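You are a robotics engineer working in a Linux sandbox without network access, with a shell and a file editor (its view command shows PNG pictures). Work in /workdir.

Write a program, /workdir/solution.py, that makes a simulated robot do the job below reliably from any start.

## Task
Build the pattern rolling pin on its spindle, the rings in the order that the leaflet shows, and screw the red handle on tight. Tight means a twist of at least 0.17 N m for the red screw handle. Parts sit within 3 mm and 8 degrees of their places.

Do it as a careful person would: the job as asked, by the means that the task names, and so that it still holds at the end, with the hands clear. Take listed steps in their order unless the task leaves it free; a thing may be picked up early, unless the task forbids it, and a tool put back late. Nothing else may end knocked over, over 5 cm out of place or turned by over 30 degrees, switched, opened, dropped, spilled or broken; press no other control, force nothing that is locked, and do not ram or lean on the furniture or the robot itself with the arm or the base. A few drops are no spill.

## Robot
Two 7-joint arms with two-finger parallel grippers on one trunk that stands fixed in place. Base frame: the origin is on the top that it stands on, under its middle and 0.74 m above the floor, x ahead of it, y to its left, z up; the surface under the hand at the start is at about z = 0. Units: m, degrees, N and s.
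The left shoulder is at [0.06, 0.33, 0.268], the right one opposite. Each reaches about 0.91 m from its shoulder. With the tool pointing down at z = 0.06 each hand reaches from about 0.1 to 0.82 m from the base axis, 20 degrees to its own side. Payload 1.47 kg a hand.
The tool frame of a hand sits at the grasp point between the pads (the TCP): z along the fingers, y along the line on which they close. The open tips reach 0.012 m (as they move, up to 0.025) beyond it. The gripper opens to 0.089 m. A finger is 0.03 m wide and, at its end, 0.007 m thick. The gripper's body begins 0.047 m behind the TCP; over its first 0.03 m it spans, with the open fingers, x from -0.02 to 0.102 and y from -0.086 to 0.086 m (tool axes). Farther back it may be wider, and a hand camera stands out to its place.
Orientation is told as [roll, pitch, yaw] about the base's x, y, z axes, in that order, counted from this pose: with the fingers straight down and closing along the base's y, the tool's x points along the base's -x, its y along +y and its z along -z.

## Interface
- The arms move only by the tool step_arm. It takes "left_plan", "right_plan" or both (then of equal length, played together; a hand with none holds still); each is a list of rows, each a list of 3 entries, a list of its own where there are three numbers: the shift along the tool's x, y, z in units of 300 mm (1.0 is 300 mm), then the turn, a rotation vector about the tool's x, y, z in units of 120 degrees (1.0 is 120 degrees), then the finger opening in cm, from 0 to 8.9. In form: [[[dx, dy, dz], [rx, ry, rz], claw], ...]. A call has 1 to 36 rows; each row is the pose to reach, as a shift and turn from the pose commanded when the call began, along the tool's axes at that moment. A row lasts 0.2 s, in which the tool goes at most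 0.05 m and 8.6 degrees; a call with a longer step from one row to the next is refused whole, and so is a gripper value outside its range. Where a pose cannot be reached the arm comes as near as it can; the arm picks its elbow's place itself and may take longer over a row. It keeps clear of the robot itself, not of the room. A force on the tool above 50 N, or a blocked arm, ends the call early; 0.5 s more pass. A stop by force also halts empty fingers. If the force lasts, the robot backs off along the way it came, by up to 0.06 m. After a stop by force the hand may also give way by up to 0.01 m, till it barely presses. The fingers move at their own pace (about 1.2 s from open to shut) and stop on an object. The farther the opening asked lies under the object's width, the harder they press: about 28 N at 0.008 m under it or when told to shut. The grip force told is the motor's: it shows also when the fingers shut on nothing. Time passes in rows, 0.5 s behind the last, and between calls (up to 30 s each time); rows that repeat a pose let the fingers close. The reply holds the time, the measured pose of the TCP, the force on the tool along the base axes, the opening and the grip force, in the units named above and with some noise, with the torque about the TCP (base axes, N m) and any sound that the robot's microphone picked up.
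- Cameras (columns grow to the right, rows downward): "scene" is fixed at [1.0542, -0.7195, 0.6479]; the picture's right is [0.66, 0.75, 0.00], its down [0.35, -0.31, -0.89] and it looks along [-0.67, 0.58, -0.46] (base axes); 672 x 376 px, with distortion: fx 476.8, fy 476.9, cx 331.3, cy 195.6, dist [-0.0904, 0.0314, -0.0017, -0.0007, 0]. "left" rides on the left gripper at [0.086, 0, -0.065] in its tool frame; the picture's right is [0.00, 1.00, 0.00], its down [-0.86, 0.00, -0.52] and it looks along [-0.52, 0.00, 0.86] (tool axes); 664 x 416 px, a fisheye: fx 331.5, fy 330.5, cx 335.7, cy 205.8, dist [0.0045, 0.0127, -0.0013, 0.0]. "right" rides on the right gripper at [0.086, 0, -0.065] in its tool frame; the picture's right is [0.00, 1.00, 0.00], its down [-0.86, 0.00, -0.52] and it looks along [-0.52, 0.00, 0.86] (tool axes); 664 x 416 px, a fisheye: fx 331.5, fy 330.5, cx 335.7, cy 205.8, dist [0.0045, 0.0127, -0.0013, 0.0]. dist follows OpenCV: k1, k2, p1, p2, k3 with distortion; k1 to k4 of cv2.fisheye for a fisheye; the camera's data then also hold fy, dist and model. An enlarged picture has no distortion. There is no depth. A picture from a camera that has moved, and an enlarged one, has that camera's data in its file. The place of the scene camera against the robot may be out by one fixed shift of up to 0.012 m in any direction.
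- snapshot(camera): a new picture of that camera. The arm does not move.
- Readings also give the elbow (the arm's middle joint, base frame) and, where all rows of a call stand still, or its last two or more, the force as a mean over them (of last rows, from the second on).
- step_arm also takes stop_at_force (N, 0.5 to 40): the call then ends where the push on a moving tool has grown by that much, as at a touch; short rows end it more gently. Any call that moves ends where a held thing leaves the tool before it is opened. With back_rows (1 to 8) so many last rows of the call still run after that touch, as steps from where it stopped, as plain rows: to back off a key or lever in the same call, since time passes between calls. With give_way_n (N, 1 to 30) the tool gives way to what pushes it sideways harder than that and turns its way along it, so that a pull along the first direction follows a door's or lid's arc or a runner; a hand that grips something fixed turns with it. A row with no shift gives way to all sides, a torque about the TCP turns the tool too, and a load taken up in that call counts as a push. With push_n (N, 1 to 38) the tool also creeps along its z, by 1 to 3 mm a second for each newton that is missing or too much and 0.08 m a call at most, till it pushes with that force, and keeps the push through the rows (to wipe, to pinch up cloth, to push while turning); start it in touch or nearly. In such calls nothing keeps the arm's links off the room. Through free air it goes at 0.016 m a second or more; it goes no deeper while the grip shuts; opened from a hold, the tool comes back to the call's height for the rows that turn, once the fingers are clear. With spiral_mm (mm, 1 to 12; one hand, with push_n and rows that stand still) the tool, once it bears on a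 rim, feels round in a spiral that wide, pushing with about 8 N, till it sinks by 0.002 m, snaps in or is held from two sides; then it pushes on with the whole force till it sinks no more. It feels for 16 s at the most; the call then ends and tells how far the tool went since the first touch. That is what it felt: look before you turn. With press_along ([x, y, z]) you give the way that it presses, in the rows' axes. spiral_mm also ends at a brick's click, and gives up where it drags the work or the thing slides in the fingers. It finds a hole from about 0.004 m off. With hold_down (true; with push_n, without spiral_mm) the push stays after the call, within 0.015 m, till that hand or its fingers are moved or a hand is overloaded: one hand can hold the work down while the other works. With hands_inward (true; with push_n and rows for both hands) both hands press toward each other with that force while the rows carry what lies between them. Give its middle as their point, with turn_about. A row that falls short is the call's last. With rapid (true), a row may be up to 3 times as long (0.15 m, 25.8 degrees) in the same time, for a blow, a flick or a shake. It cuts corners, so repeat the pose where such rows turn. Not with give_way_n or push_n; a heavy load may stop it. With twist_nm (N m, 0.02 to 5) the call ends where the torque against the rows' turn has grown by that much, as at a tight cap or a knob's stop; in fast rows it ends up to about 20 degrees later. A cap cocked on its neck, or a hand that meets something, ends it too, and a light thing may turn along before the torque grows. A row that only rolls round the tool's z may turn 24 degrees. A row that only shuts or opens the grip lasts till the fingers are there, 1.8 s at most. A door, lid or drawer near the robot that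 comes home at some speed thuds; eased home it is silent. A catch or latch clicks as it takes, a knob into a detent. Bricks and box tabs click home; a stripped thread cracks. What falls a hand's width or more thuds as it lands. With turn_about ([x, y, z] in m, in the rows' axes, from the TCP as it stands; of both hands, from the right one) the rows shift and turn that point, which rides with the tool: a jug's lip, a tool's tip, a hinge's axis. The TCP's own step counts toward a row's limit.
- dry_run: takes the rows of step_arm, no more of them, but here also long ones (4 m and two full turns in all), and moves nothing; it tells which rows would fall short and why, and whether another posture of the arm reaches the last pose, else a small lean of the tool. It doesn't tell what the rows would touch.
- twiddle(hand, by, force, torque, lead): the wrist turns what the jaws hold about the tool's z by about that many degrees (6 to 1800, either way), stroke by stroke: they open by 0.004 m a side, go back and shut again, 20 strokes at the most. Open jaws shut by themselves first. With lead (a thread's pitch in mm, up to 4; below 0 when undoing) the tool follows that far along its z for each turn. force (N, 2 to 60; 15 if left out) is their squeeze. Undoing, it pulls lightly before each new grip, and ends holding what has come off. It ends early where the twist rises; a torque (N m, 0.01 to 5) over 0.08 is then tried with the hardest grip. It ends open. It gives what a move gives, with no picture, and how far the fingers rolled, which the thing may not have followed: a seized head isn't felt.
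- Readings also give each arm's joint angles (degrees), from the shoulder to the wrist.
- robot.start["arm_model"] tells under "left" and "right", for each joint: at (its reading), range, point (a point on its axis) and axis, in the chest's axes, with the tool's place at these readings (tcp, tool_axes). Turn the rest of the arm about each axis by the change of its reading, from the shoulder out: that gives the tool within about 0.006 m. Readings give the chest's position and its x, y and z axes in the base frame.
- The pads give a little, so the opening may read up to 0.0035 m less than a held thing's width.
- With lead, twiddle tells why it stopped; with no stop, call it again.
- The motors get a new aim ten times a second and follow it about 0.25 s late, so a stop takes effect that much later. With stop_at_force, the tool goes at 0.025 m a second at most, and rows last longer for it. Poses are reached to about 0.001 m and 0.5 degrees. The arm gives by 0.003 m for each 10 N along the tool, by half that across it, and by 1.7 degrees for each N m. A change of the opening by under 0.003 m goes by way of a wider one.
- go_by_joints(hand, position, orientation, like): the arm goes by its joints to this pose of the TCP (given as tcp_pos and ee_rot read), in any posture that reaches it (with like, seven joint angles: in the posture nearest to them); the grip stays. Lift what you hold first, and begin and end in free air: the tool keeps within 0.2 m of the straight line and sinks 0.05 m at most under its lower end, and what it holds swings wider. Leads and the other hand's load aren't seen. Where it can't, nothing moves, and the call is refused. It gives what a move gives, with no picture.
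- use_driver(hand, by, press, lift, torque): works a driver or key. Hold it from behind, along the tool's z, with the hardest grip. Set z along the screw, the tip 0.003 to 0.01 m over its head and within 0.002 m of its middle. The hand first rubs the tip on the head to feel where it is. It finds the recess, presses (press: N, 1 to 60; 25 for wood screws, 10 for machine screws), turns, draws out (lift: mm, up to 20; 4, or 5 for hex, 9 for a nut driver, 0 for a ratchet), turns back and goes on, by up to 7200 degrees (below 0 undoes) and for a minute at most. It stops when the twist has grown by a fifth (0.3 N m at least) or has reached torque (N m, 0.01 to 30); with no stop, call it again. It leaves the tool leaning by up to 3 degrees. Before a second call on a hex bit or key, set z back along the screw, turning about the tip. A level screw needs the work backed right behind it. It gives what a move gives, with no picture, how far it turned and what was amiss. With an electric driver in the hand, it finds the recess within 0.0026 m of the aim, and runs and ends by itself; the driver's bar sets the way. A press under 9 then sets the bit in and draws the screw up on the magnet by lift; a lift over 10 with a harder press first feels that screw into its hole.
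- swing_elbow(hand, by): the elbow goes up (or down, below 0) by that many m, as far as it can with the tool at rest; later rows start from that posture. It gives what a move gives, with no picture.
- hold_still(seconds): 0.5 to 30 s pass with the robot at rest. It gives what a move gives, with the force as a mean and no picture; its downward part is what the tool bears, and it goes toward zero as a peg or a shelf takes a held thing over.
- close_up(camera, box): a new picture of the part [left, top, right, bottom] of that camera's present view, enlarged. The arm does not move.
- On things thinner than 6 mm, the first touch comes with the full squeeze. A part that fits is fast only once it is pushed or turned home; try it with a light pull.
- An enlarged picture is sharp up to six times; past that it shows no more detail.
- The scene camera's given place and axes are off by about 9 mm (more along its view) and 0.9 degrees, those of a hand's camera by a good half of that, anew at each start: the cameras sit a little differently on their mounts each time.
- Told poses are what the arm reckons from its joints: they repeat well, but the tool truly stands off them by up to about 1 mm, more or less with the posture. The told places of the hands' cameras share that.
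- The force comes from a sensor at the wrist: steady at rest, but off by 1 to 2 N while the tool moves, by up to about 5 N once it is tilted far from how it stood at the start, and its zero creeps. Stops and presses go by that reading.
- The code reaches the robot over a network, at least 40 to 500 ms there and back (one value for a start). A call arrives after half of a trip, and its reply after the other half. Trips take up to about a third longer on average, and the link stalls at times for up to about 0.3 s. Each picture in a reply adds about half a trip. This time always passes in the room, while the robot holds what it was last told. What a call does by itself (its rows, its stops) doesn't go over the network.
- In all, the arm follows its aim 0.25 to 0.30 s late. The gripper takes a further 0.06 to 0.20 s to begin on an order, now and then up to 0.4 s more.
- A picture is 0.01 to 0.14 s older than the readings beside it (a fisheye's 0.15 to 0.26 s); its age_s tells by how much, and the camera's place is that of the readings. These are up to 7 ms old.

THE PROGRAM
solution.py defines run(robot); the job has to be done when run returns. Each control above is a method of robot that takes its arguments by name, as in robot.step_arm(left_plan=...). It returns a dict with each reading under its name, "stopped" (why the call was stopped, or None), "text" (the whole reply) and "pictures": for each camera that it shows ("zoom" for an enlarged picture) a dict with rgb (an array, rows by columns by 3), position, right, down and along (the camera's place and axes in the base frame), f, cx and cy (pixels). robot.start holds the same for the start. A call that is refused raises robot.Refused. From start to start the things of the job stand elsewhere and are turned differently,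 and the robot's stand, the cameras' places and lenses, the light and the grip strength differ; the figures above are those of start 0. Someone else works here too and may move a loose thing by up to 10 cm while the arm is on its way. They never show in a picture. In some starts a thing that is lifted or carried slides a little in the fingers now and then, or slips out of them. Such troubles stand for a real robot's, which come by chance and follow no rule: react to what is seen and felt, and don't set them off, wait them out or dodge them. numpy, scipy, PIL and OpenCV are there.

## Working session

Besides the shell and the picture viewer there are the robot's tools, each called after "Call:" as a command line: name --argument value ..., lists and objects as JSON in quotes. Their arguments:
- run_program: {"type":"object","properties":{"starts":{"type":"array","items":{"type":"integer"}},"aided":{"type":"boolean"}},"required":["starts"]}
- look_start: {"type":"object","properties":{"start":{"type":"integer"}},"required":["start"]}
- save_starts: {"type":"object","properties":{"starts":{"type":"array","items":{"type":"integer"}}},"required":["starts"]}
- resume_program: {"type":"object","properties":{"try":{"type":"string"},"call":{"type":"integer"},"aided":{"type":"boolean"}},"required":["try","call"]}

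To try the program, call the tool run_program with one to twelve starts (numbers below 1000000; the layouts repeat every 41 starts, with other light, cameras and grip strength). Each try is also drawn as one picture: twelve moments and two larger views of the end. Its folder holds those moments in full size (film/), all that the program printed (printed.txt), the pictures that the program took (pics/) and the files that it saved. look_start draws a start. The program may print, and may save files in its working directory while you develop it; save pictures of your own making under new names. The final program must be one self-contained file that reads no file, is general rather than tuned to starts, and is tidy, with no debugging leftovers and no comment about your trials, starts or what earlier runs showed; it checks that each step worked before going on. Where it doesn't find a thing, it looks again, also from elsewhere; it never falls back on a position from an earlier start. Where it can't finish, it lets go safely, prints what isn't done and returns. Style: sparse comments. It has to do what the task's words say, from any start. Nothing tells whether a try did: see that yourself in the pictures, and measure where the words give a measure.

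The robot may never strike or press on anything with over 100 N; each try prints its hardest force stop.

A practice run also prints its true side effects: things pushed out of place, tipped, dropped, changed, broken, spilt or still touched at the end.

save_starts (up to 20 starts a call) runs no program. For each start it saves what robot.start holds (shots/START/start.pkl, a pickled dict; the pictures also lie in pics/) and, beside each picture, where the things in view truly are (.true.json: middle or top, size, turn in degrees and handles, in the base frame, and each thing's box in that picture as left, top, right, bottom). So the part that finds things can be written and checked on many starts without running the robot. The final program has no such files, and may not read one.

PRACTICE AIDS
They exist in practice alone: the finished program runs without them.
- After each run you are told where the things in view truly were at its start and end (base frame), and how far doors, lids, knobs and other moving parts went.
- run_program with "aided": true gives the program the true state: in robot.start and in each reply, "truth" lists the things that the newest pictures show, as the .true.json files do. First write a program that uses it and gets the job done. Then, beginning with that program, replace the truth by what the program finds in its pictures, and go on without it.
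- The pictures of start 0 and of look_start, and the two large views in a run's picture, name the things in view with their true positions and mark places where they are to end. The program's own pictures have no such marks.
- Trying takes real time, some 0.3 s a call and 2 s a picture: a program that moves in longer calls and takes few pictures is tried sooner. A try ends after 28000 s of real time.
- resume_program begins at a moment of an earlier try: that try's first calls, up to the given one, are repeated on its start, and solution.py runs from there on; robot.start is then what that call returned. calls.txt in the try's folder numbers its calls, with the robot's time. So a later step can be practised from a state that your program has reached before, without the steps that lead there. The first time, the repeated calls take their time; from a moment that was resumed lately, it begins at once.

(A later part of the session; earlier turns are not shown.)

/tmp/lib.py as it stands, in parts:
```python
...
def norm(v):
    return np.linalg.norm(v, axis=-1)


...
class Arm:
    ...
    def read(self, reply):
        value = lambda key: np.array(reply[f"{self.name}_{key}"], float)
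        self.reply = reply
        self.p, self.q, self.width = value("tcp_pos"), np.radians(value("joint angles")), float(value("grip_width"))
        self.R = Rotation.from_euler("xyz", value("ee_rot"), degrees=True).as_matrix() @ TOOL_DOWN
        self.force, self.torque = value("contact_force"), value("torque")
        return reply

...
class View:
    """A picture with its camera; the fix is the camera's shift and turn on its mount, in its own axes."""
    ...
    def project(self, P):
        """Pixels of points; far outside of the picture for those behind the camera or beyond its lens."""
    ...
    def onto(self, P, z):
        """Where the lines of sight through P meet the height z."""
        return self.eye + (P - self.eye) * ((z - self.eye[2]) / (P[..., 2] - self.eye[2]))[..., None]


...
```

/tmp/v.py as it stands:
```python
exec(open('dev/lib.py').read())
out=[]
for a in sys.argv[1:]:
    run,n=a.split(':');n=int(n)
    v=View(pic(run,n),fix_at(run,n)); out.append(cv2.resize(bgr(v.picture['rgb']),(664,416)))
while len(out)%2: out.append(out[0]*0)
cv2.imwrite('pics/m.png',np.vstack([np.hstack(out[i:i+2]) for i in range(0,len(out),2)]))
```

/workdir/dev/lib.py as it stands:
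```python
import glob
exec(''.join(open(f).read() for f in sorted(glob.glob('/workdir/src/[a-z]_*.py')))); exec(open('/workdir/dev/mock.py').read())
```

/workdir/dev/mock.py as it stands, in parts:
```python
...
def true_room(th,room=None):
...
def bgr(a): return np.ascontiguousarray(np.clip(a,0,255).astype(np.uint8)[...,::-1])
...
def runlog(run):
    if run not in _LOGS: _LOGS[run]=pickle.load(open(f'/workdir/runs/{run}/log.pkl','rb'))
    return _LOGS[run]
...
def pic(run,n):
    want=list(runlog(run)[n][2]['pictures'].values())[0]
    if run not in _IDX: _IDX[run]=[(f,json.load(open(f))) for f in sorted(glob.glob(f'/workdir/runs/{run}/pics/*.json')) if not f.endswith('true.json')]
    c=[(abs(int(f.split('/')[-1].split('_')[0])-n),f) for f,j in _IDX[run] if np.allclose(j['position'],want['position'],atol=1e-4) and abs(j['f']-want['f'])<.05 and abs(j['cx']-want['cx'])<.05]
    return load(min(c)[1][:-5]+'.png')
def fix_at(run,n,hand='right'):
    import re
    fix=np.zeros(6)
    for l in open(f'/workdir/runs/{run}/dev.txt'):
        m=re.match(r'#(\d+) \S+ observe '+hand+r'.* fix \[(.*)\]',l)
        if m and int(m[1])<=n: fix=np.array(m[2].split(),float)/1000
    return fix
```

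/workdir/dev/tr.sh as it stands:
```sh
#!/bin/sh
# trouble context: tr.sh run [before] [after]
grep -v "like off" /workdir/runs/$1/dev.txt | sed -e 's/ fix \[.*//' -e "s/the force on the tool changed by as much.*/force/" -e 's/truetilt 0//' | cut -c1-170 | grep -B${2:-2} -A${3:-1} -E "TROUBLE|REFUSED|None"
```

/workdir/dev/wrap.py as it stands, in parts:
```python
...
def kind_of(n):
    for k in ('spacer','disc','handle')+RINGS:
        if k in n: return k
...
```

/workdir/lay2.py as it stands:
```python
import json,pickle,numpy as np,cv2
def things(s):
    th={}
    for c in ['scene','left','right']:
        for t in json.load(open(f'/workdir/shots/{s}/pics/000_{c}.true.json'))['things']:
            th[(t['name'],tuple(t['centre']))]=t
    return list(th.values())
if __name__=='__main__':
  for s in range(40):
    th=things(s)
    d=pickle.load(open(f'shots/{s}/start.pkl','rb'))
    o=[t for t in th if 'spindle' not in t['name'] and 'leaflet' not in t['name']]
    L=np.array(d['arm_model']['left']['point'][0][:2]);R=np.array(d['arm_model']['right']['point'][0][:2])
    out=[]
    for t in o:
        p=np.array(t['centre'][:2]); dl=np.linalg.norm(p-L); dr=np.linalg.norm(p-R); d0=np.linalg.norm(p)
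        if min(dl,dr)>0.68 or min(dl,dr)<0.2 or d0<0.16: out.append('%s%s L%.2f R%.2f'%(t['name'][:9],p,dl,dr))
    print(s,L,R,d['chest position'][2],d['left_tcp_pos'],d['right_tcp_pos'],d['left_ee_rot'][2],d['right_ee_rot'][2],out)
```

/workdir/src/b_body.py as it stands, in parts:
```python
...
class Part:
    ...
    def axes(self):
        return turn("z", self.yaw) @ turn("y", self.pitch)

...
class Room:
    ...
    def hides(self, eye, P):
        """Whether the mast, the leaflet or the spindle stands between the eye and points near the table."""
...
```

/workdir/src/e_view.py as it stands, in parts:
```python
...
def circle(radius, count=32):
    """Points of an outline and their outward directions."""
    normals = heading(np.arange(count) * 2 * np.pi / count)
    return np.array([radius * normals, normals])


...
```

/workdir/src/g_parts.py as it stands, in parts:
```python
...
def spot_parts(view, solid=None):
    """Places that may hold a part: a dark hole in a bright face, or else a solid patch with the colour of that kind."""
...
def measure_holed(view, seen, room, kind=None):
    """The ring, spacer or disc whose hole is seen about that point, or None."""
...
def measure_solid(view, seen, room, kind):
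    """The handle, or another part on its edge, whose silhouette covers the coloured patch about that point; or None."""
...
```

Call:
run_program --starts '[10,11,14,17,22,28,31,35]' --aided true

```text
start 10: the program ran to its end; ended at 701 s after 392 calls; force stops 0; side effects: none; picture: runs/027_start10/film.png
truly, at the start (base frame, m): green leaf ring middle [0.425, 0.079, 0.009], turned -100.0 degrees; white spacer middle [0.391, 0.347, 0.005], turned -55.0 degrees; yellow dot ring middle [0.407, 0.229, 0.009], turned -167.0 degrees; white spacer middle [0.011, 0.09, 0.005], turned 26.0 degrees; red diamond ring middle [0.109, 0.184, 0.009], turned 74.0 degrees; white spacer middle [0.284, 0.32, 0.005], turned 30.0 degrees; blue stripe ring middle [0.284, 0.405, 0.009], turned -133.0 degrees; white spacer middle [0.239, 0.043, 0.005], turned 103.0 degrees; brown cross ring middle [0.224, -0.107, 0.009], turned -133.0 degrees; wooden end disc middle [0.103, 0.097, 0.005], turned 116.0 degrees; red screw handle middle [0.45, 0.0, 0.028], turned -57.0 degrees; pin leaflet middle [0.605, -0.053, 0.133], turned -83.0 degrees; square spindle middle [0.23, 0.2, 0.123], turned -90.0 degrees
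truly, at the end (base frame, m): green leaf ring middle [0.231, 0.2, 0.086], turned -90.0 degrees; yellow dot ring middle [0.231, 0.2, 0.114], turned 180.0 degrees; red diamond ring middle [0.231, 0.2, 0.142], turned 89.0 degrees; white spacer middle [0.231, 0.2, 0.128], turned 0.0 degrees; blue stripe ring middle [0.23, 0.2, 0.17], turned -89.0 degrees; white spacer middle [0.23, 0.2, 0.1], turned 90.0 degrees; brown cross ring middle [0.23, 0.2, 0.198], turned -90.0 degrees; wooden end disc middle [0.231, 0.2, 0.212], turned 89.0 degrees; red screw handle middle [0.23, 0.2, 0.244], turned -31.0 degrees
The leaflet's order: green, spacer, yellow, spacer, red, spacer, blue, spacer, brown, disc, handle
The rolling pin is built and its handle is tight.

start 11: the program ran to its end; ended at 585 s after 307 calls; force stops 0; side effects: none; picture: runs/027_start11/film.png
truly, at the start (base frame, m): green leaf ring middle [0.387, 0.14, 0.009], turned 100.0 degrees; white spacer middle [0.499, -0.199, 0.005], turned -37.0 degrees; yellow dot ring middle [0.386, -0.097, 0.009], turned 12.0 degrees; white spacer middle [0.634, -0.06, 0.005], turned 143.0 degrees; red diamond ring middle [0.677, 0.154, 0.009], turned -125.0 degrees; white spacer middle [0.193, -0.094, 0.005], turned -130.0 degrees; blue stripe ring middle [0.27, -0.247, 0.009], turned 67.0 degrees; white spacer middle [0.539, -0.272, 0.005], turned 147.0 degrees; brown cross ring middle [0.47, 0.139, 0.009], turned -74.0 degrees; wooden end disc middle [0.833, -0.014, 0.005], turned 168.0 degrees; red screw handle middle [0.731, -0.026, 0.028], turned -110.0 degrees; square spindle middle [0.5, -0.07, 0.123], turned 0.0 degrees
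truly, at the end (base frame, m): green leaf ring middle [0.5, -0.07, 0.086], turned 89.0 degrees; yellow dot ring middle [0.5, -0.07, 0.114], turned 3.0 degrees; red diamond ring middle [0.5, -0.07, 0.142], turned -92.0 degrees; blue stripe ring middle [0.5, -0.07, 0.17], turned 89.0 degrees; brown cross ring middle [0.5, -0.07, 0.198], turned -92.0 degrees; wooden end disc middle [0.5, -0.07, 0.212], turned 179.0 degrees; red screw handle middle [0.5, -0.07, 0.244], turned -140.0 degrees
The leaflet's order: green, spacer, yellow, spacer, red, spacer, blue, spacer, brown, disc, handle
The green part: it is no longer where it was.
The rolling pin is built and its handle is tight.

start 14: the program ran to its end; ended at 700 s after 308 calls; force stops 0; side effects: none; picture: runs/027_start14/film.png
truly, at the start (base frame, m): green leaf ring middle [0.253, -0.074, 0.009], turned -60.0 degrees; white spacer middle [0.468, 0.107, 0.005], turned 85.0 degrees; yellow dot ring middle [0.571, -0.169, 0.009], turned 40.0 degrees; white spacer middle [0.557, 0.027, 0.005], turned -176.0 degrees; red diamond ring middle [0.598, -0.28, 0.009], turned -65.0 degrees; white spacer middle [0.568, 0.086, 0.005], turned -91.0 degrees; blue stripe ring middle [0.349, 0.098, 0.009], turned -58.0 degrees; white spacer middle [0.638, 0.124, 0.005], turned 168.0 degrees; brown cross ring middle [0.36, -0.055, 0.009], turned 42.0 degrees; wooden end disc middle [0.473, -0.209, 0.005], turned 147.0 degrees; red screw handle middle [0.737, 0.002, 0.028], turned -1.0 degrees; square spindle middle [0.5, -0.07, 0.123], turned 0.0 degrees
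truly, at the end (base frame, m): green leaf ring middle [0.5, -0.07, 0.086], turned -92.0 degrees; yellow dot ring middle [0.5, -0.07, 0.114], turned 93.0 degrees; red diamond ring middle [0.5, -0.07, 0.142], turned 0.0 degrees; blue stripe ring middle [0.5, -0.07, 0.17], turned -90.0 degrees; white spacer middle [0.5, -0.07, 0.184], turned -180.0 degrees; brown cross ring middle [0.5, -0.07, 0.198], turned 0.0 degrees; wooden end disc middle [0.5, -0.07, 0.212], turned 179.0 degrees; red screw handle middle [0.5, -0.07, 0.244], turned 63.0 degrees
The leaflet's order: green, spacer, yellow, spacer, red, spacer, blue, spacer, brown, disc, handle
The rolling pin is built and its handle is tight.

start 17: the program ran to its end; ended at 566 s after 279 calls; force stops 0; side effects: none; picture: runs/027_start17/film.png
truly, at the start (base frame, m): green leaf ring middle [0.32, -0.237, 0.009], turned -78.0 degrees; white spacer middle [0.211, -0.274, 0.005], turned -23.0 degrees; yellow dot ring middle [0.457, -0.194, 0.009], turned -43.0 degrees; white spacer middle [0.509, 0.141, 0.005], turned 7.0 degrees; red diamond ring middle [0.289, -0.147, 0.009], turned -66.0 degrees; white spacer middle [0.105, -0.158, 0.005], turned 174.0 degrees; blue stripe ring middle [0.252, 0.01, 0.009], turned -103.0 degrees; white spacer middle [0.377, 0.055, 0.005], turned -55.0 degrees; brown cross ring middle [0.37, 0.168, 0.009], turned -137.0 degrees; wooden end disc middle [0.573, -0.071, 0.005], turned 6.0 degrees; red screw handle middle [0.581, -0.147, 0.028], turned 30.0 degrees; square spindle middle [0.4, -0.07, 0.123], turned 0.0 degrees; pin leaflet middle [0.671, 0.323, 0.133], turned -5.0 degrees
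truly, at the end (base frame, m): green leaf ring middle [0.401, -0.07, 0.086], turned -92.0 degrees; white spacer middle [0.401, -0.07, 0.156], turned -179.0 degrees; yellow dot ring middle [0.401, -0.071, 0.114], turned 0.0 degrees; white spacer middle [0.401, -0.07, 0.128], turned 0.0 degrees; red diamond ring middle [0.4, -0.07, 0.142], turned -93.0 degrees; white spacer middle [0.401, -0.07, 0.184], turned -1.0 degrees; blue stripe ring middle [0.401, -0.07, 0.17], turned -180.0 degrees; white spacer middle [0.401, -0.07, 0.1], turned -2.0 degrees; brown cross ring middle [0.401, -0.07, 0.198], turned 179.0 degrees; wooden end disc middle [0.401, -0.07, 0.212], turned -1.0 degrees; red screw handle middle [0.4, -0.07, 0.244], turned 61.0 degrees
The leaflet's order: green, spacer, yellow, spacer, red, spacer, blue, spacer, brown, disc, handle
The rolling pin is built and its handle is tight.

start 22: the program ran to its end; ended at 551 s after 268 calls; force stops 0; side effects: none; picture: runs/027_start22/film.png
truly, at the start (base frame, m): green leaf ring middle [0.31, 0.138, 0.009], turned -27.0 degrees; white spacer middle [0.261, -0.183, 0.005], turned 175.0 degrees; yellow dot ring middle [0.275, -0.065, 0.009], turned 171.0 degrees; white spacer middle [0.486, -0.291, 0.005], turned -130.0 degrees; red diamond ring middle [0.501, -0.15, 0.009], turned -147.0 degrees; white spacer middle [0.138, -0.026, 0.005], turned -86.0 degrees; blue stripe ring middle [0.381, -0.149, 0.009], turned 79.0 degrees; white spacer middle [0.416, 0.069, 0.005], turned -18.0 degrees; brown cross ring middle [0.534, 0.098, 0.009], turned -116.0 degrees; wooden end disc middle [0.213, 0.092, 0.005], turned 147.0 degrees; red screw handle middle [0.645, -0.087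, 0.028], turned 171.0 degrees; square spindle middle [0.4, -0.07, 0.123], turned 0.0 degrees
truly, at the end (base frame, m): green leaf ring middle [0.4, -0.07, 0.086], turned -90.0 degrees; white spacer middle [0.4, -0.071, 0.128], turned -180.0 degrees; yellow dot ring middle [0.4, -0.071, 0.114], turned -180.0 degrees; white spacer middle [0.4, -0.07, 0.1], turned -90.0 degrees; red diamond ring middle [0.4, -0.071, 0.142], turned -90.0 degrees; white spacer middle [0.4, -0.071, 0.156], turned -180.0 degrees; blue stripe ring middle [0.4, -0.07, 0.17], turned 90.0 degrees; white spacer middle [0.4, -0.07, 0.184], turned -90.0 degrees; brown cross ring middle [0.4, -0.071, 0.198], turned -90.0 degrees; wooden end disc middle [0.4, -0.071, 0.212], turned 89.0 degrees; red screw handle middle [0.4, -0.071, 0.244], turned 154.0 degrees
The leaflet's order: green, spacer, yellow, spacer, red, spacer, blue, spacer, brown, disc, handle
The rolling pin is built and its handle is tight.

start 28: the program ran to its end; ended at 614 s after 325 calls; force stops 0; side effects: none; picture: runs/027_start28/film.png
truly, at the start (base frame, m): green leaf ring middle [0.113, 0.132, 0.009], turned -27.0 degrees; white spacer middle [0.287, -0.097, 0.005], turned -160.0 degrees; yellow dot ring middle [0.232, 0.214, 0.009], turned 150.0 degrees; white spacer middle [0.214, -0.138, 0.005], turned 81.0 degrees; red diamond ring middle [0.048, -0.206, 0.009], turned -3.0 degrees; white spacer middle [0.419, 0.09, 0.005], turned -179.0 degrees; blue stripe ring middle [0.269, 0.345, 0.009], turned -103.0 degrees; white spacer middle [0.319, -0.264, 0.005], turned -130.0 degrees; brown cross ring middle [0.362, 0.287, 0.009], turned -101.0 degrees; wooden end disc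 middle [0.381, -0.032, 0.005], turned -95.0 degrees; red screw handle middle [0.454, -0.15, 0.028], turned 116.0 degrees; square spindle middle [0.23, 0.05, 0.123], turned -90.0 degrees; pin leaflet middle [0.618, -0.097, 0.133], turned -85.0 degrees
truly, at the end (base frame, m): green leaf ring middle [0.23, 0.05, 0.086], turned -1.0 degrees; white spacer middle [0.23, 0.05, 0.1], turned 178.0 degrees; yellow dot ring middle [0.23, 0.05, 0.114], turned 178.0 degrees; white spacer middle [0.23, 0.051, 0.184], turned 90.0 degrees; red diamond ring middle [0.23, 0.051, 0.142], turned -92.0 degrees; white spacer middle [0.23, 0.05, 0.156], turned -180.0 degrees; blue stripe ring middle [0.23, 0.05, 0.17], turned -90.0 degrees; white spacer middle [0.23, 0.05, 0.128], turned -92.0 degrees; brown cross ring middle [0.23, 0.051, 0.198], turned -91.0 degrees; wooden end disc middle [0.23, 0.05, 0.212], turned -93.0 degrees; red screw handle middle [0.23, 0.05, 0.244], turned 132.0 degrees
The leaflet's order: green, spacer, yellow, spacer, red, spacer, blue, spacer, brown, disc, handle
The green part: it slipped out of the fingers.
The green part: the right arm falls short.
The yellow part: the fingers did not get it.
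The rolling pin is built and its handle is tight.

start 31: the program ran to its end; ended at 548 s after 284 calls; force stops 0; side effects: none; picture: runs/027_start31/film.png
truly, at the start (base frame, m): green leaf ring middle [0.434, -0.156, 0.009], turned 56.0 degrees; white spacer middle [0.333, 0.09, 0.005], turned 120.0 degrees; yellow dot ring middle [0.314, -0.174, 0.009], turned -6.0 degrees; white spacer middle [0.681, -0.097, 0.005], turned -58.0 degrees; red diamond ring middle [0.611, 0.176, 0.009], turned 120.0 degrees; white spacer middle [0.145, -0.013, 0.005], turned 15.0 degrees; blue stripe ring middle [0.219, -0.248, 0.009], turned 40.0 degrees; white spacer middle [0.559, -0.008, 0.005], turned 6.0 degrees; brown cross ring middle [0.538, -0.175, 0.009], turned -142.0 degrees; wooden end disc middle [0.229, 0.059, 0.005], turned 155.0 degrees; red screw handle middle [0.591, -0.103, 0.028], turned -63.0 degrees; square spindle middle [0.4, -0.07, 0.123], turned 0.0 degrees; pin leaflet middle [0.637, 0.337, 0.133], turned -3.0 degrees
truly, at the end (base frame, m): green leaf ring middle [0.4, -0.071, 0.086], turned 89.0 degrees; yellow dot ring middle [0.4, -0.07, 0.114], turned 1.0 degrees; red diamond ring middle [0.4, -0.07, 0.142], turned 91.0 degrees; blue stripe ring middle [0.399, -0.07, 0.17], turned 179.0 degrees; white spacer middle [0.399, -0.071, 0.156], turned 0.0 degrees; brown cross ring middle [0.399, -0.07, 0.198], turned -91.0 degrees; wooden end disc middle [0.399, -0.07, 0.212], turned 90.0 degrees; red screw handle middle [0.4, -0.07, 0.244], turned -120.0 degrees
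The leaflet's order: green, spacer, yellow, spacer, red, spacer, blue, spacer, brown, disc, handle
The rolling pin is built and its handle is tight.

start 35: the program ran to its end; ended at 465 s after 316 calls; force stops 0; side effects: none; picture: runs/027_start35/film.png
truly, at the start (base frame, m): green leaf ring middle [0.267, -0.103, 0.009], turned -68.0 degrees; white spacer middle [0.17, -0.095, 0.005], turned 59.0 degrees; yellow dot ring middle [0.621, -0.047, 0.009], turned 52.0 degrees; white spacer middle [0.732, -0.134, 0.005], turned 26.0 degrees; red diamond ring middle [0.549, -0.15, 0.009], turned -168.0 degrees; white spacer middle [0.229, 0.043, 0.005], turned -15.0 degrees; blue stripe ring middle [0.273, 0.131, 0.009], turned 11.0 degrees; white spacer middle [0.538, -0.253, 0.005], turned 37.0 degrees; brown cross ring middle [0.358, -0.19, 0.009], turned -83.0 degrees; wooden end disc middle [0.457, 0.081, 0.005], turned -3.0 degrees; red screw handle middle [0.736, -0.04, 0.028], turned -41.0 degrees; square spindle middle [0.4, -0.07, 0.123], turned 0.0 degrees
truly, at the end (base frame, m): green leaf ring middle [0.4, -0.07, 0.086], turned -89.0 degrees; white spacer middle [0.4, -0.07, 0.156], turned 1.0 degrees; yellow dot ring middle [0.4, -0.07, 0.114], turned 90.0 degrees; white spacer middle [0.056, 0.03, 0.018], turned 9.0 degrees; red diamond ring middle [0.4, -0.07, 0.142], turned -176.0 degrees; blue stripe ring middle [0.4, -0.07, 0.17], turned 0.0 degrees; white spacer middle [0.4, -0.07, 0.128], turned 90.0 degrees; brown cross ring middle [0.358, -0.19, 0.009], turned -83.0 degrees; wooden end disc middle [0.457, 0.081, 0.005], turned -3.0 degrees; red screw handle middle [0.736, -0.04, 0.028], turned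 -41.0 degrees
The leaflet's order: green, spacer, yellow, spacer, red, spacer, blue, spacer, brown, disc, handle
The blue part: it slipped out of the fingers.
The spacer part: it slipped out of the fingers.
The spacer part: no hand can get at it.
The spacer part: no hand can get at it.
The spacer part: no hand can get at it.
The spacer part: no hand can get at it.
The spacer part: no hand can get at it.
The spacer part: no hand can get at it.
The spacer part: no hand can get at it.
The spacer part: no hand can get at it.
The spacer part: no hand can get at it.
The spacer part: no hand can get at it.
The spacer part: no hand can get at it.
The spacer part: no hand can get at it.
The spacer part: no hand can get at it.
Not done: the spacer part could not be fitted. Not fitted: brown, spacer, disc, handle.
```

```bash
cd /workdir; cat > dev/slips.py <<'E'
exec(open('/workdir/dev/lib.py').read())
import re
for d in sorted(glob.glob('runs/0[1-9][0-9]_*')):
    run=d[5:]
    if not glob.glob(d+'/log.pkl') or run<sys.argv[1]: continue
    L=runlog(run); G={}
    for l in open(d+'/dev.txt'):
        m=re.match(r'#(\d+) \S+ GRASP (\w+) (\w+)',l)
        if m: G[int(m[1])]=(m[2],m[3])
    for n,(name,kw,r) in L.items():
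        if 'left the tool' not in str(r.get('stopped')): continue
        h,kind=G[max(k for k in G if k<n)]
        m=max(k for k in L if k<n and L[k][0]=='step_arm' and L[k][2][h+'_tcp_pos'][2]<.05)
        prev=max(k for k in L if k<n and h+'_tcp_pos' in L[k][2])
        p=np.array(r[h+'_tcp_pos']); p0=np.array(L[prev][2][h+'_tcp_pos'])
        before={tuple(np.round(t['centre'],2)) for k in L if k<=m for t in L[k][2].get('truth') or []}
        land=next((t for k in L if k>n for t in L[k][2].get('truth') or [] if kind_of(t['name'])==kind and tuple(np.round(t['centre'],2)) not in before),None)
        print(run,n,kind,name[:4],'after %.1fs'%(r['clock']-L[m][2]['clock']),'from',p0.round(2),'to',p.round(2),'goal',np.round(kw.get('position',0),2),'| landed',land and (land['centre'],land['tilt'],'d %.2f'%norm(np.array(land['centre'][:2])-p[:2])))
E
python3 dev/slips.py 010
```

```text
015_start37 203 brown go_b after 3.3s from [ 0.27 -0.01  0.08] to [ 0.27 -0.01  0.28] goal [ 0.27 -0.01  0.28] | landed ([0.28, -0.007, 0.009], 0, 'd 0.01')
015_start5 76 spacer go_b after 3.8s from [0.35 0.06 0.24] to [ 0.4  -0.06  0.29] goal [ 0.4  -0.07  0.29] | landed ([0.337, -0.153, 0.066], 0, 'd 0.11')
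015_start5 247 disc go_b after 3.6s from [ 0.25 -0.04  0.14] to [ 0.25 -0.04  0.14] goal [ 0.25 -0.04  0.09] | landed ([0.217, -0.016, 0.005], 0, 'd 0.04')
018_start1 107 yellow go_b after 2.2s from [ 0.51 -0.2   0.08] to [ 0.51 -0.2   0.09] goal [ 0.51 -0.2   0.28] | landed ([0.524, -0.212, 0.009], 0, 'd 0.02')
018_start1 282 disc go_b after 2.1s from [ 0.27 -0.05  0.08] to [ 0.27 -0.05  0.08] goal [ 0.4  -0.02  0.2 ] | landed ([0.266, -0.05, 0.005], 0, 'd 0.00')
020_start24 117 spacer step after 5.2s from [0.23 0.05 0.29] to [0.23 0.05 0.29] goal 0 | landed ([0.447, 0.072, 0.005], 180, 'd 0.22')
020_start25 133 red go_b after 5.7s from [ 0.3  -0.05  0.23] to [0.23 0.15 0.29] goal [0.23 0.15 0.29] | landed ([0.411, -0.027, 0.027], 90, 'd 0.25')
020_start30 65 green go_b after 2.5s from [0.34 0.24 0.08] to [0.34 0.24 0.08] goal [0.37 0.44 0.56] | landed ([0.341, 0.237, 0.069], 0, 'd 0.00')
025_start25 248 spacer go_b after 5.1s from [0.1  0.15 0.19] to [0.23 0.15 0.34] goal [0.23 0.15 0.34] | landed ([0.146, 0.179, 0.005], 0, 'd 0.09')
025_start28 153 red go_b after 5.0s from [ 0.13 -0.07  0.23] to [0.23 0.05 0.29] goal [0.23 0.05 0.29] | landed ([0.076, 0.005, 0.009], 0, 'd 0.16')
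027_start28 55 green go_b after 4.0s from [0.11 0.13 0.28] to [0.14 0.12 0.28] goal [0.23 0.05 0.29] | landed ([0.114, 0.131, 0.069], 0, 'd 0.02')
027_start35 159 blue go_b after 2.3s from [0.27 0.13 0.08] to [0.27 0.13 0.08] goal [0.27 0.13 0.23] | landed ([0.274, 0.131, 0.069], 0, 'd 0.00')
027_start35 202 spacer go_b after 5.2s from [ 0.59 -0.06  0.23] to [ 0.4  -0.07  0.29] goal [ 0.4  -0.07  0.29] | landed ([0.053, 0.032, 0.018], 97, 'd 0.36')
```

```bash
cd /workdir; sed -n '/^#202/,$p' runs/027_start35/dev.txt | cut -c1-120 | uniq | head -30; tail -n +203 runs/027_start35/calls.txt | awk '{print $1,$4}' | tr '\n' ' ' | cut -c1-1700; dev/tr.sh 027_start28 3 1 | head -40
```

```text
#202 300s    go_by_joints {'stopped': 'stopped (right hand): the held thing left the tool; the commanded pose is now the
#202 300s offer TROUBLE it slipped out of the fingers
#202 300s thread TROUBLE it slipped out of the fingers
#210 308s stack spacer None
#213 311s observe right [ 0.42 -0.1   0.46] seen 3 known 3 worst 0.8 handle fix [ 1.2  3.5 -5.9 -2.8 -2.2  5.5]
#217 316s observe right [ 0.42 -0.2   0.46] seen 2 known 3 worst 0.6 disc fix [ 1.2  3.5 -5.9 -2.8 -2.   5.5]
#221 322s observe right [ 0.58 -0.4   0.46] seen 1 known 3 worst 0.6 brown fix [ 1.2  3.5 -5.9 -2.8 -2.   5.4]
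#223 325s park left [ -61.  -25.   45.   70.    1.  120. -140.]
#228 333s observe right [0.18 0.1  0.46] seen 3 known 3 worst 0.9 handle fix [ 1.1  3.5 -6.  -2.9 -2.   5.5]
#234 341s observe right [ 0.1  -0.5   0.46] seen 0 known 3 worst 0.0  fix [ 1.1  3.5 -6.  -2.9 -2.   5.5]
#239 350s observe right [ 0.66 -0.5   0.46] seen 1 known 3 worst 0.9 handle fix [ 1.1  3.5 -5.9 -2.9 -2.   5.5]
#242 355s park right [-40. -25.   0.  70.   0.  90.  15.]
#248 365s observe left [0.58 0.3  0.46] seen 1 known 3 worst 0.6 disc fix [ 0.7 -0.  -0.2  0.2  0.9  0.5]
#253 374s park right [ 95. -23. -44.  70.   2. 120.  12.]
#260 384s observe left [ 0.1  -0.2   0.46] seen 2 known 3 worst 0.6 disc fix [ 0.5 -0.2 -2.3  1.6 -2.8  4.5]
#261 388s REFUSED go_by_joints it found no way there; nothing moved [ 99. -71.  10.  63. -11. 129.  24.]
#266 397s park right [ 78. -26.  45.  70.   1. 120.  12.]
#271 402s observe left [ 0.1  -0.2   0.46] seen 2 known 3 worst 0.4 disc fix [ 2.1 -0.7 -5.8 -2.9 -0.8 -0.3]
#276 414s park left [  1. -25.  -0.  70.  -0.  90. -68.]
#307 420s observe right [0.34 0.   0.46] seen 2 known 3 worst 0.5 disc fix [ 1.2  3.5 -5.9 -3.  -2.   5.6]
#311 436s observe right [ 0.34 -0.1   0.46] seen 4 known 4 worst 373.9 spacer fix [ 1.1  3.5 -5.9 -3.  -1.9  5.6]
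#315 465s park right [  0. -25.   0.  70.  -0.  90. 104.]
#315 465s cpu 63
203 step_arm 204 close_up 205 go_by_joints 206 step_arm 207 close_up 208 go_by_joints 209 step_arm 210 close_up 211 go_by_joints 212 step_arm 213 snapshot 214 go_by_joints 215 step_arm 216 snapshot 217 close_up 218 go_by_joints 219 go_by_joints 220 step_arm 221 snapshot 222 go_by_joints 223 step_arm 224 go_by_joints 225 go_by_joints 226 go_by_joints 227 step_arm 228 snapshot 229 go_by_joints 230 go_by_joints 231 go_by_joints 232 step_arm 233 snapshot 234 close_up 235 go_by_joints 236 go_by_joints 237 go_by_joints 238 step_arm 239 snapshot 240 go_by_joints 241 go_by_joints 242 step_arm 243 go_by_joints 244 go_by_joints 245 go_by_joints 246 go_by_joints 247 step_arm 248 snapshot 249 go_by_joints 250 go_by_joints 251 go_by_joints 252 go_by_joints 253 step_arm 254 go_by_joints 255 go_by_joints 256 go_by_joints 257 go_by_joints 258 step_arm 259 snapshot 260 close_up 261 go_by_joints 262 go_by_joints 263 go_by_joints 264 go_by_joints 265 go_by_joints 266 step_arm 267 go_by_joints 268 go_by_joints 269 step_arm 270 snapshot 271 close_up 272 go_by_joints 273 go_by_joints 274 go_by_joints 275 go_by_joints 276 step_arm 277 go_by_joints 278 go_by_joints 279 go_by_joints 280 step_arm 281 snapshot 282 close_up 283 close_up 284 close_up 285 close_up 286 close_up 287 close_up 288 close_up 289 close_up 290 close_up 291 close_up 292 close_up 293 close_up 294 close_up 295 close_up 296 close_up 297 close_up 298 close_up 299 close_up 300 close_up 301 close_up 302 close_up 303 close_up 304 close_up 305 close_up 306 close_up 307 close_up 308 go_by_joints 309 step_arm 310 snapshot 311 close_up 312 step_arm 313 go_by_joints 314 go_by_joints 315 step_arm 
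#49 59s observe right [0.11 0.13 0.08] seen 2 known 11 worst 1.6 yellow
#54 68s    go_by_joints {'heard': 'thud'}
#55 69s    go_by_joints {'stopped': 'stopped (right hand): the held thing left the tool; the commanded pose is now the measured one', 'stopped (right hand)': 'the held th
#55 69s offer TROUBLE it slipped out of the fingers
#55 69s thread TROUBLE it slipped out of the fingers
#56 70s park TROUBLE there is no free way for the left arm
#58 76s park right [ 78. -25.   1. 100.   0. 120. -66.]
#60 79s park left [ -96.   -5.   -3.   70.   -0.  120. -140.]
#70 91s stack green None
#74 95s observe right [ 0.26 -0.    0.46] seen 8 known 11 worst 4.5 red
--
#110 148s GRASP right yellow [0.2314 0.216 ] cost 0.9 [-12.   0.] 0.0 [ 73.  29.  -1. 102.   1.  49. -96.]
#112 152s park left [-116.   -5.   -4.   70.   -0.  120. -140.]
#118 158s observe right [0.23 0.22 0.08] seen 2 known 9 worst 2.4 blue
#121 165s grasp TROUBLE the fingers did not get it
#128 172s observe right [0.1  0.1  0.46] seen 6 known 9 worst 3.9 spacer
```

```bash
cd /workdir; python3 /tmp/v.py 027_start35:228 027_start35:270 027_start35:281 027_start35:310 027_start35:311 027_start35:259;  dev/tr.sh 027_start28 0 0 | head; sed -n '/^#74/,/^#90/p' runs/027_start28/dev.txt | cut -c1-250
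```

```text
#55 69s offer TROUBLE it slipped out of the fingers
#55 69s thread TROUBLE it slipped out of the fingers
#56 70s park TROUBLE there is no free way for the left arm
--
#70 91s stack green None
--
#121 165s grasp TROUBLE the fingers did not get it
#74 95s observe right [ 0.26 -0.    0.46] seen 8 known 11 worst 4.5 red fix [-2.  -0.7 -2.2 -1.2 -6.8 -2.3]
#74 95s GRASP right green [0.1135 0.1318] cost 0.7 [305.   0.] 0.0 [ 99.  12. -16. 129.   5.  40. -45.]
#79 101s observe right [0.11 0.13 0.08] seen 2 known 11 worst 2.1 green fix [-1.9 -0.7 -2.7 -1.3 -7.1 -1.6]
#87 112s hold green moved [-1.8  0.5  1.8] [0.  0.  0.8] err [ 1.4  1.3 -1.8] yaw -0.4 truetilt 0
#89 118s lowered to 0.1653 level 0.0765 [0.2296 0.0513]
#90 120s    step_arm {'heard': 'thud'}
```

View /workdir/pics/m.png

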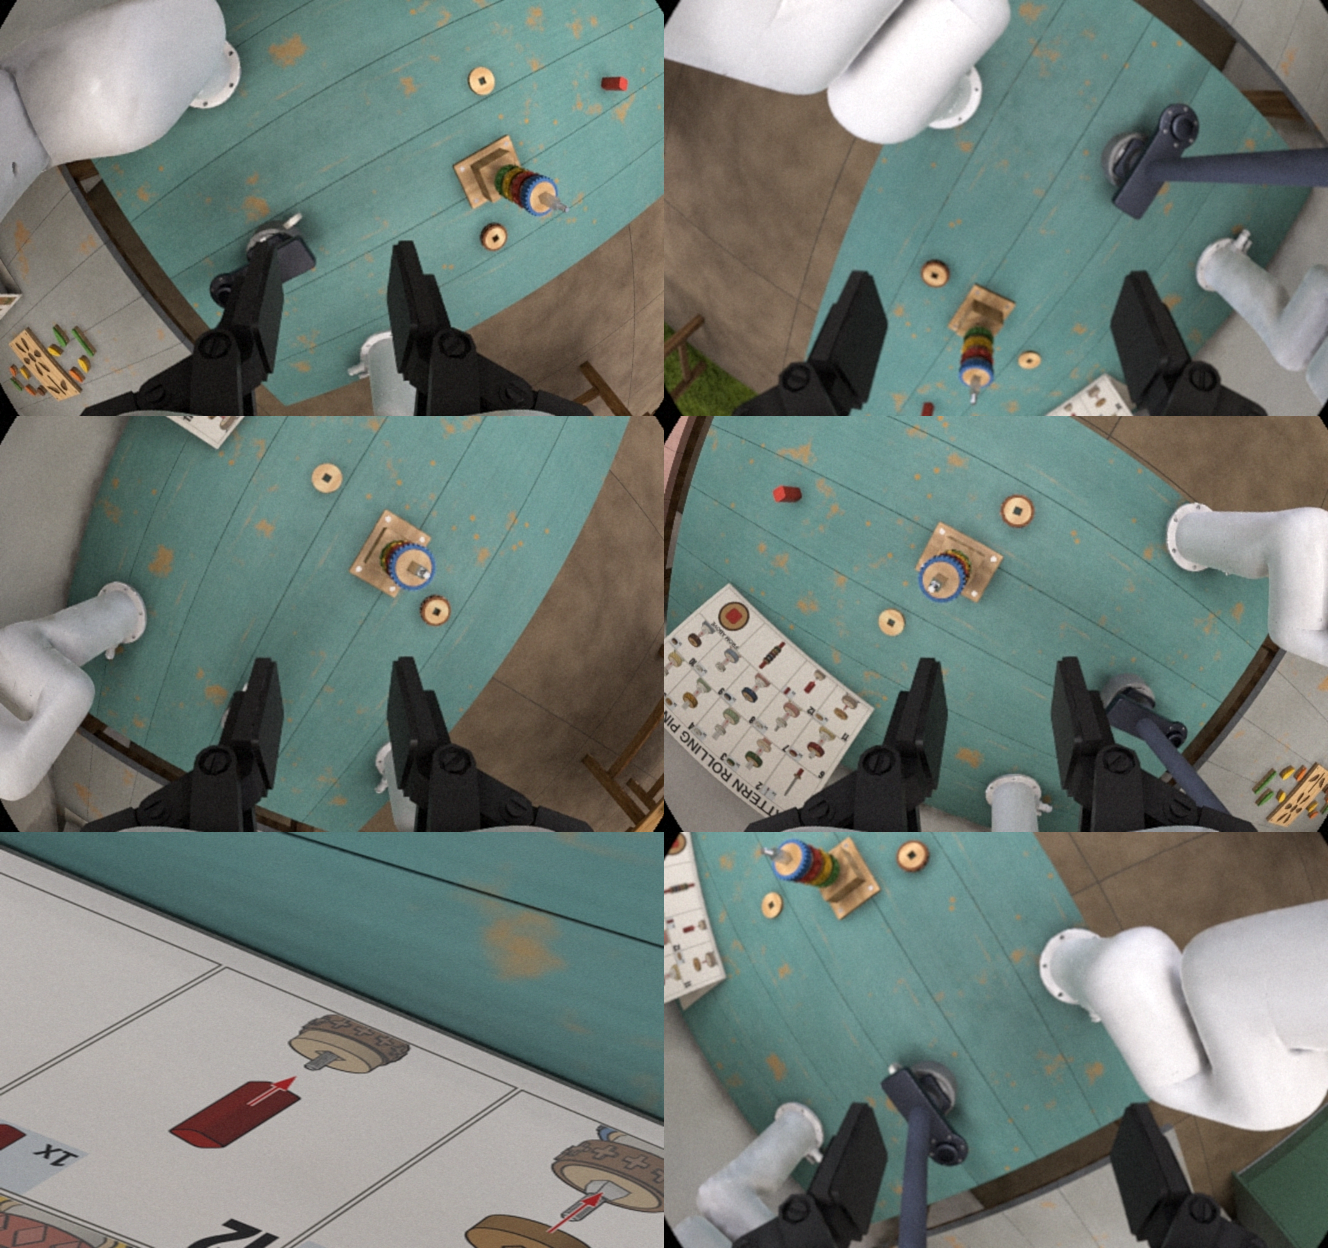

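```bash
cd /workdir; cat > /tmp/d7.py <<'E'
exec(open('/workdir/dev/lib.py').read())
run='027_start35'; room=true_room(things(35)); room.parts=[]; room.spindle.level=.1785
if room.leaflet is None: print(open(f'runs/{run}/dev.txt').readline())
out=[]
for n in (228,259,281,310):
    v=View(pic(run,n),fix_at(run,n,runlog(run)[n][1]['camera']))
    im=bgr(v.rgb)
    for pt in spot_parts(v,'spacer'):
        hid=room.hides(v.eye,v.onto(pt,.03)); p=None if hid else measure_solid(v,pt,room,'spacer')
        cv2.circle(im,tuple(v.project(pt).astype(int)),6,(0,0,255) if p else (255,0,0) if hid else (0,255,255),1)
        if p: print(n,p.xy,p.yaw)
    print(n,'holed',[(p.kind,p.xy) for p in (measure_holed(v,pt,room) for pt in spot_parts(v)) if p])
    out.append(im)
cv2.imwrite('pics/m.png',np.vstack([np.hstack(out[i:i+2]) for i in range(0,len(out),2)]))
v=View(pic(run,311),fix_at(run,310)); pt=v.onto(v.eye+v.axes@np.array([(v.size[0]/2-v.picture['cx'])/v.picture['f'],(v.size[1]/2-v.picture['cy'])/v.picture['f'],1]),.014); print(pt); p=measure_holed(v,pt,room); print(p and (p.kind,p.xy))
E
python3 /tmp/d7.py; head -1 runs/027_start35/dev.txt; grep -o "pin leaflet[^;]*" runs/027_start35/*.txt | head -2; python3 -c "
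from lay2 import things
print([t for t in things(35) if 'leaf' in t['name']][-1])"
```

```text
#0 0s bearings [ 0.6204  0.224  -0.1817] (array([-0.0016,  1.    ,  0.    ]), np.float64(0.46244189996892887)) right [ 0.4021 -0.072 ]

228 holed [('brown', array([ 0.3582, -0.1892])), ('disc', array([0.4571, 0.0818]))]
259 holed [('brown', array([ 0.3536, -0.1892])), ('disc', array([0.4528, 0.0798]))]
281 holed [('brown', array([ 0.3583, -0.1892])), ('disc', array([0.4572, 0.082 ]))]
310 holed [('brown', array([ 0.3587, -0.1897])), ('disc', array([0.4582, 0.0821])), ('disc', array([0.4557, 0.3864])), ('blue', array([ 0.4113, -0.0186]))]
[0.5525 0.2602 0.014 ]
None
#0 0s bearings [ 0.6204  0.224  -0.1817] (array([-0.0016,  1.    ,  0.    ]), np.float64(0.46244189996892887)) right [ 0.4021 -0.072 ]
{'name': 'green leaf ring', 'centre': [0.267, -0.103, 0.009], 'size': [0.055, 0.055, 0.018], 'yaw': -68.0, 'tilt': 0, 'foot_top_z': [0.0, 0.018], 'box': [388, 18, 437, 64]}
```

View /workdir/pics/m.png

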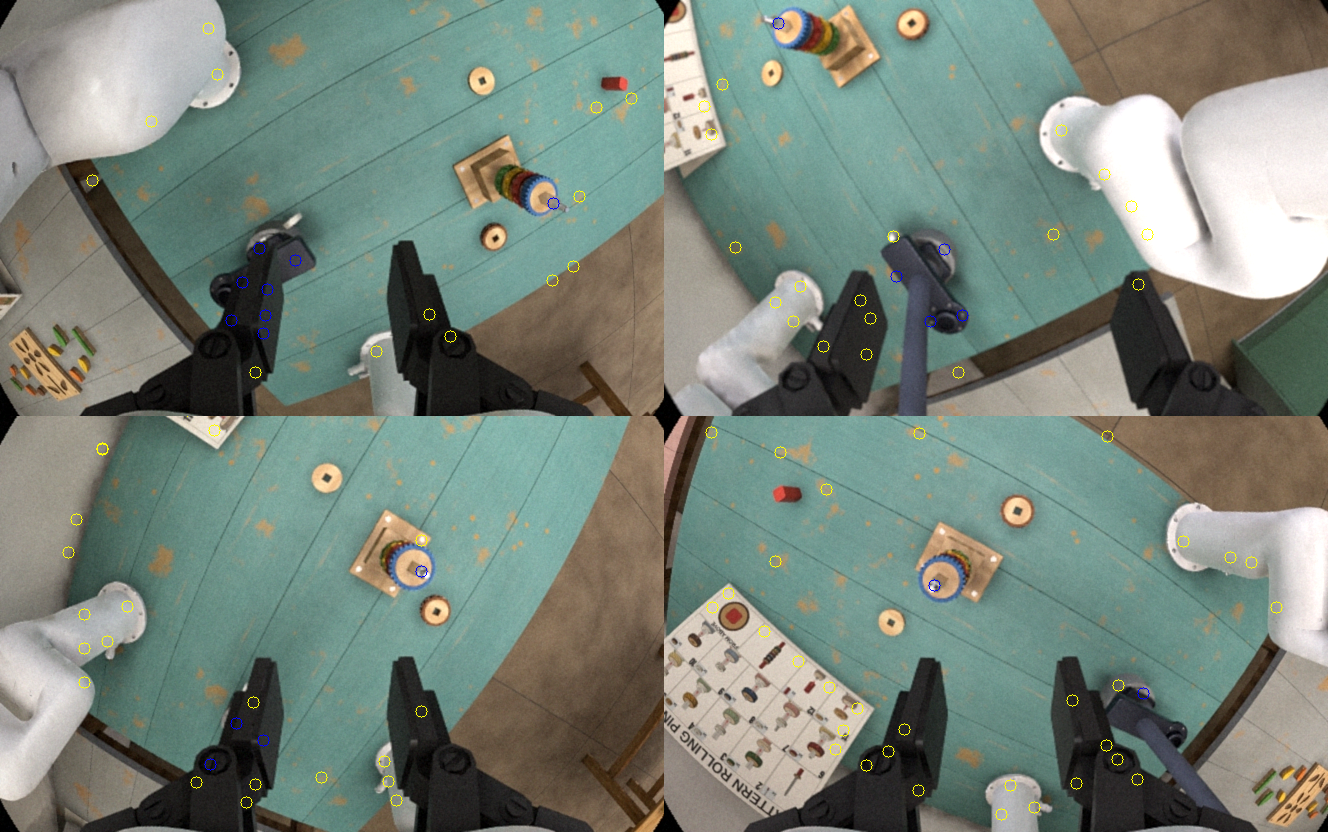

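```bash
cd /workdir; ls; ls dev src; wc -l src/*; cat mk.sh
```

```text
dev
lay.py
lay2.py
mk.sh
pics
runs
shots
solution.py
src
start0
dev:
base.py
calls.py
cls.py
corner.py
dragtest.py
dry.py
dryall.sh
e1.py
e2.py
e3.py
e4.py
edge.py
holds.py
j_with_drag.txt
kin.py
lib.py
mock.py
mont.py
reach.py
s1.py
s2.py
slips.py
stacks.py
stand.py
stk.py
sub.py
tr.sh
why.py
wrap.py

src:
a_head.py
b_body.py
c_arm.py
e_view.py
f_scene.py
g_parts.py
h_hand.py
i_job.py
j_build.py
  117 src/a_head.py
  192 src/b_body.py
  208 src/c_arm.py
  161 src/e_view.py
  116 src/f_scene.py
  218 src/g_parts.py
  114 src/h_hand.py
  186 src/i_job.py
  391 src/j_build.py
 1703 total
#!/bin/sh
cd /workdir
if [ "$1" = final ]; then cat src/[a-z]_*.py > solution.py; else cat src/[a-z]_*.py dev/wrap.py > solution.py; fi
python3 -c "import ast;ast.parse(open('solution.py').read())" && wc -l solution.py
```

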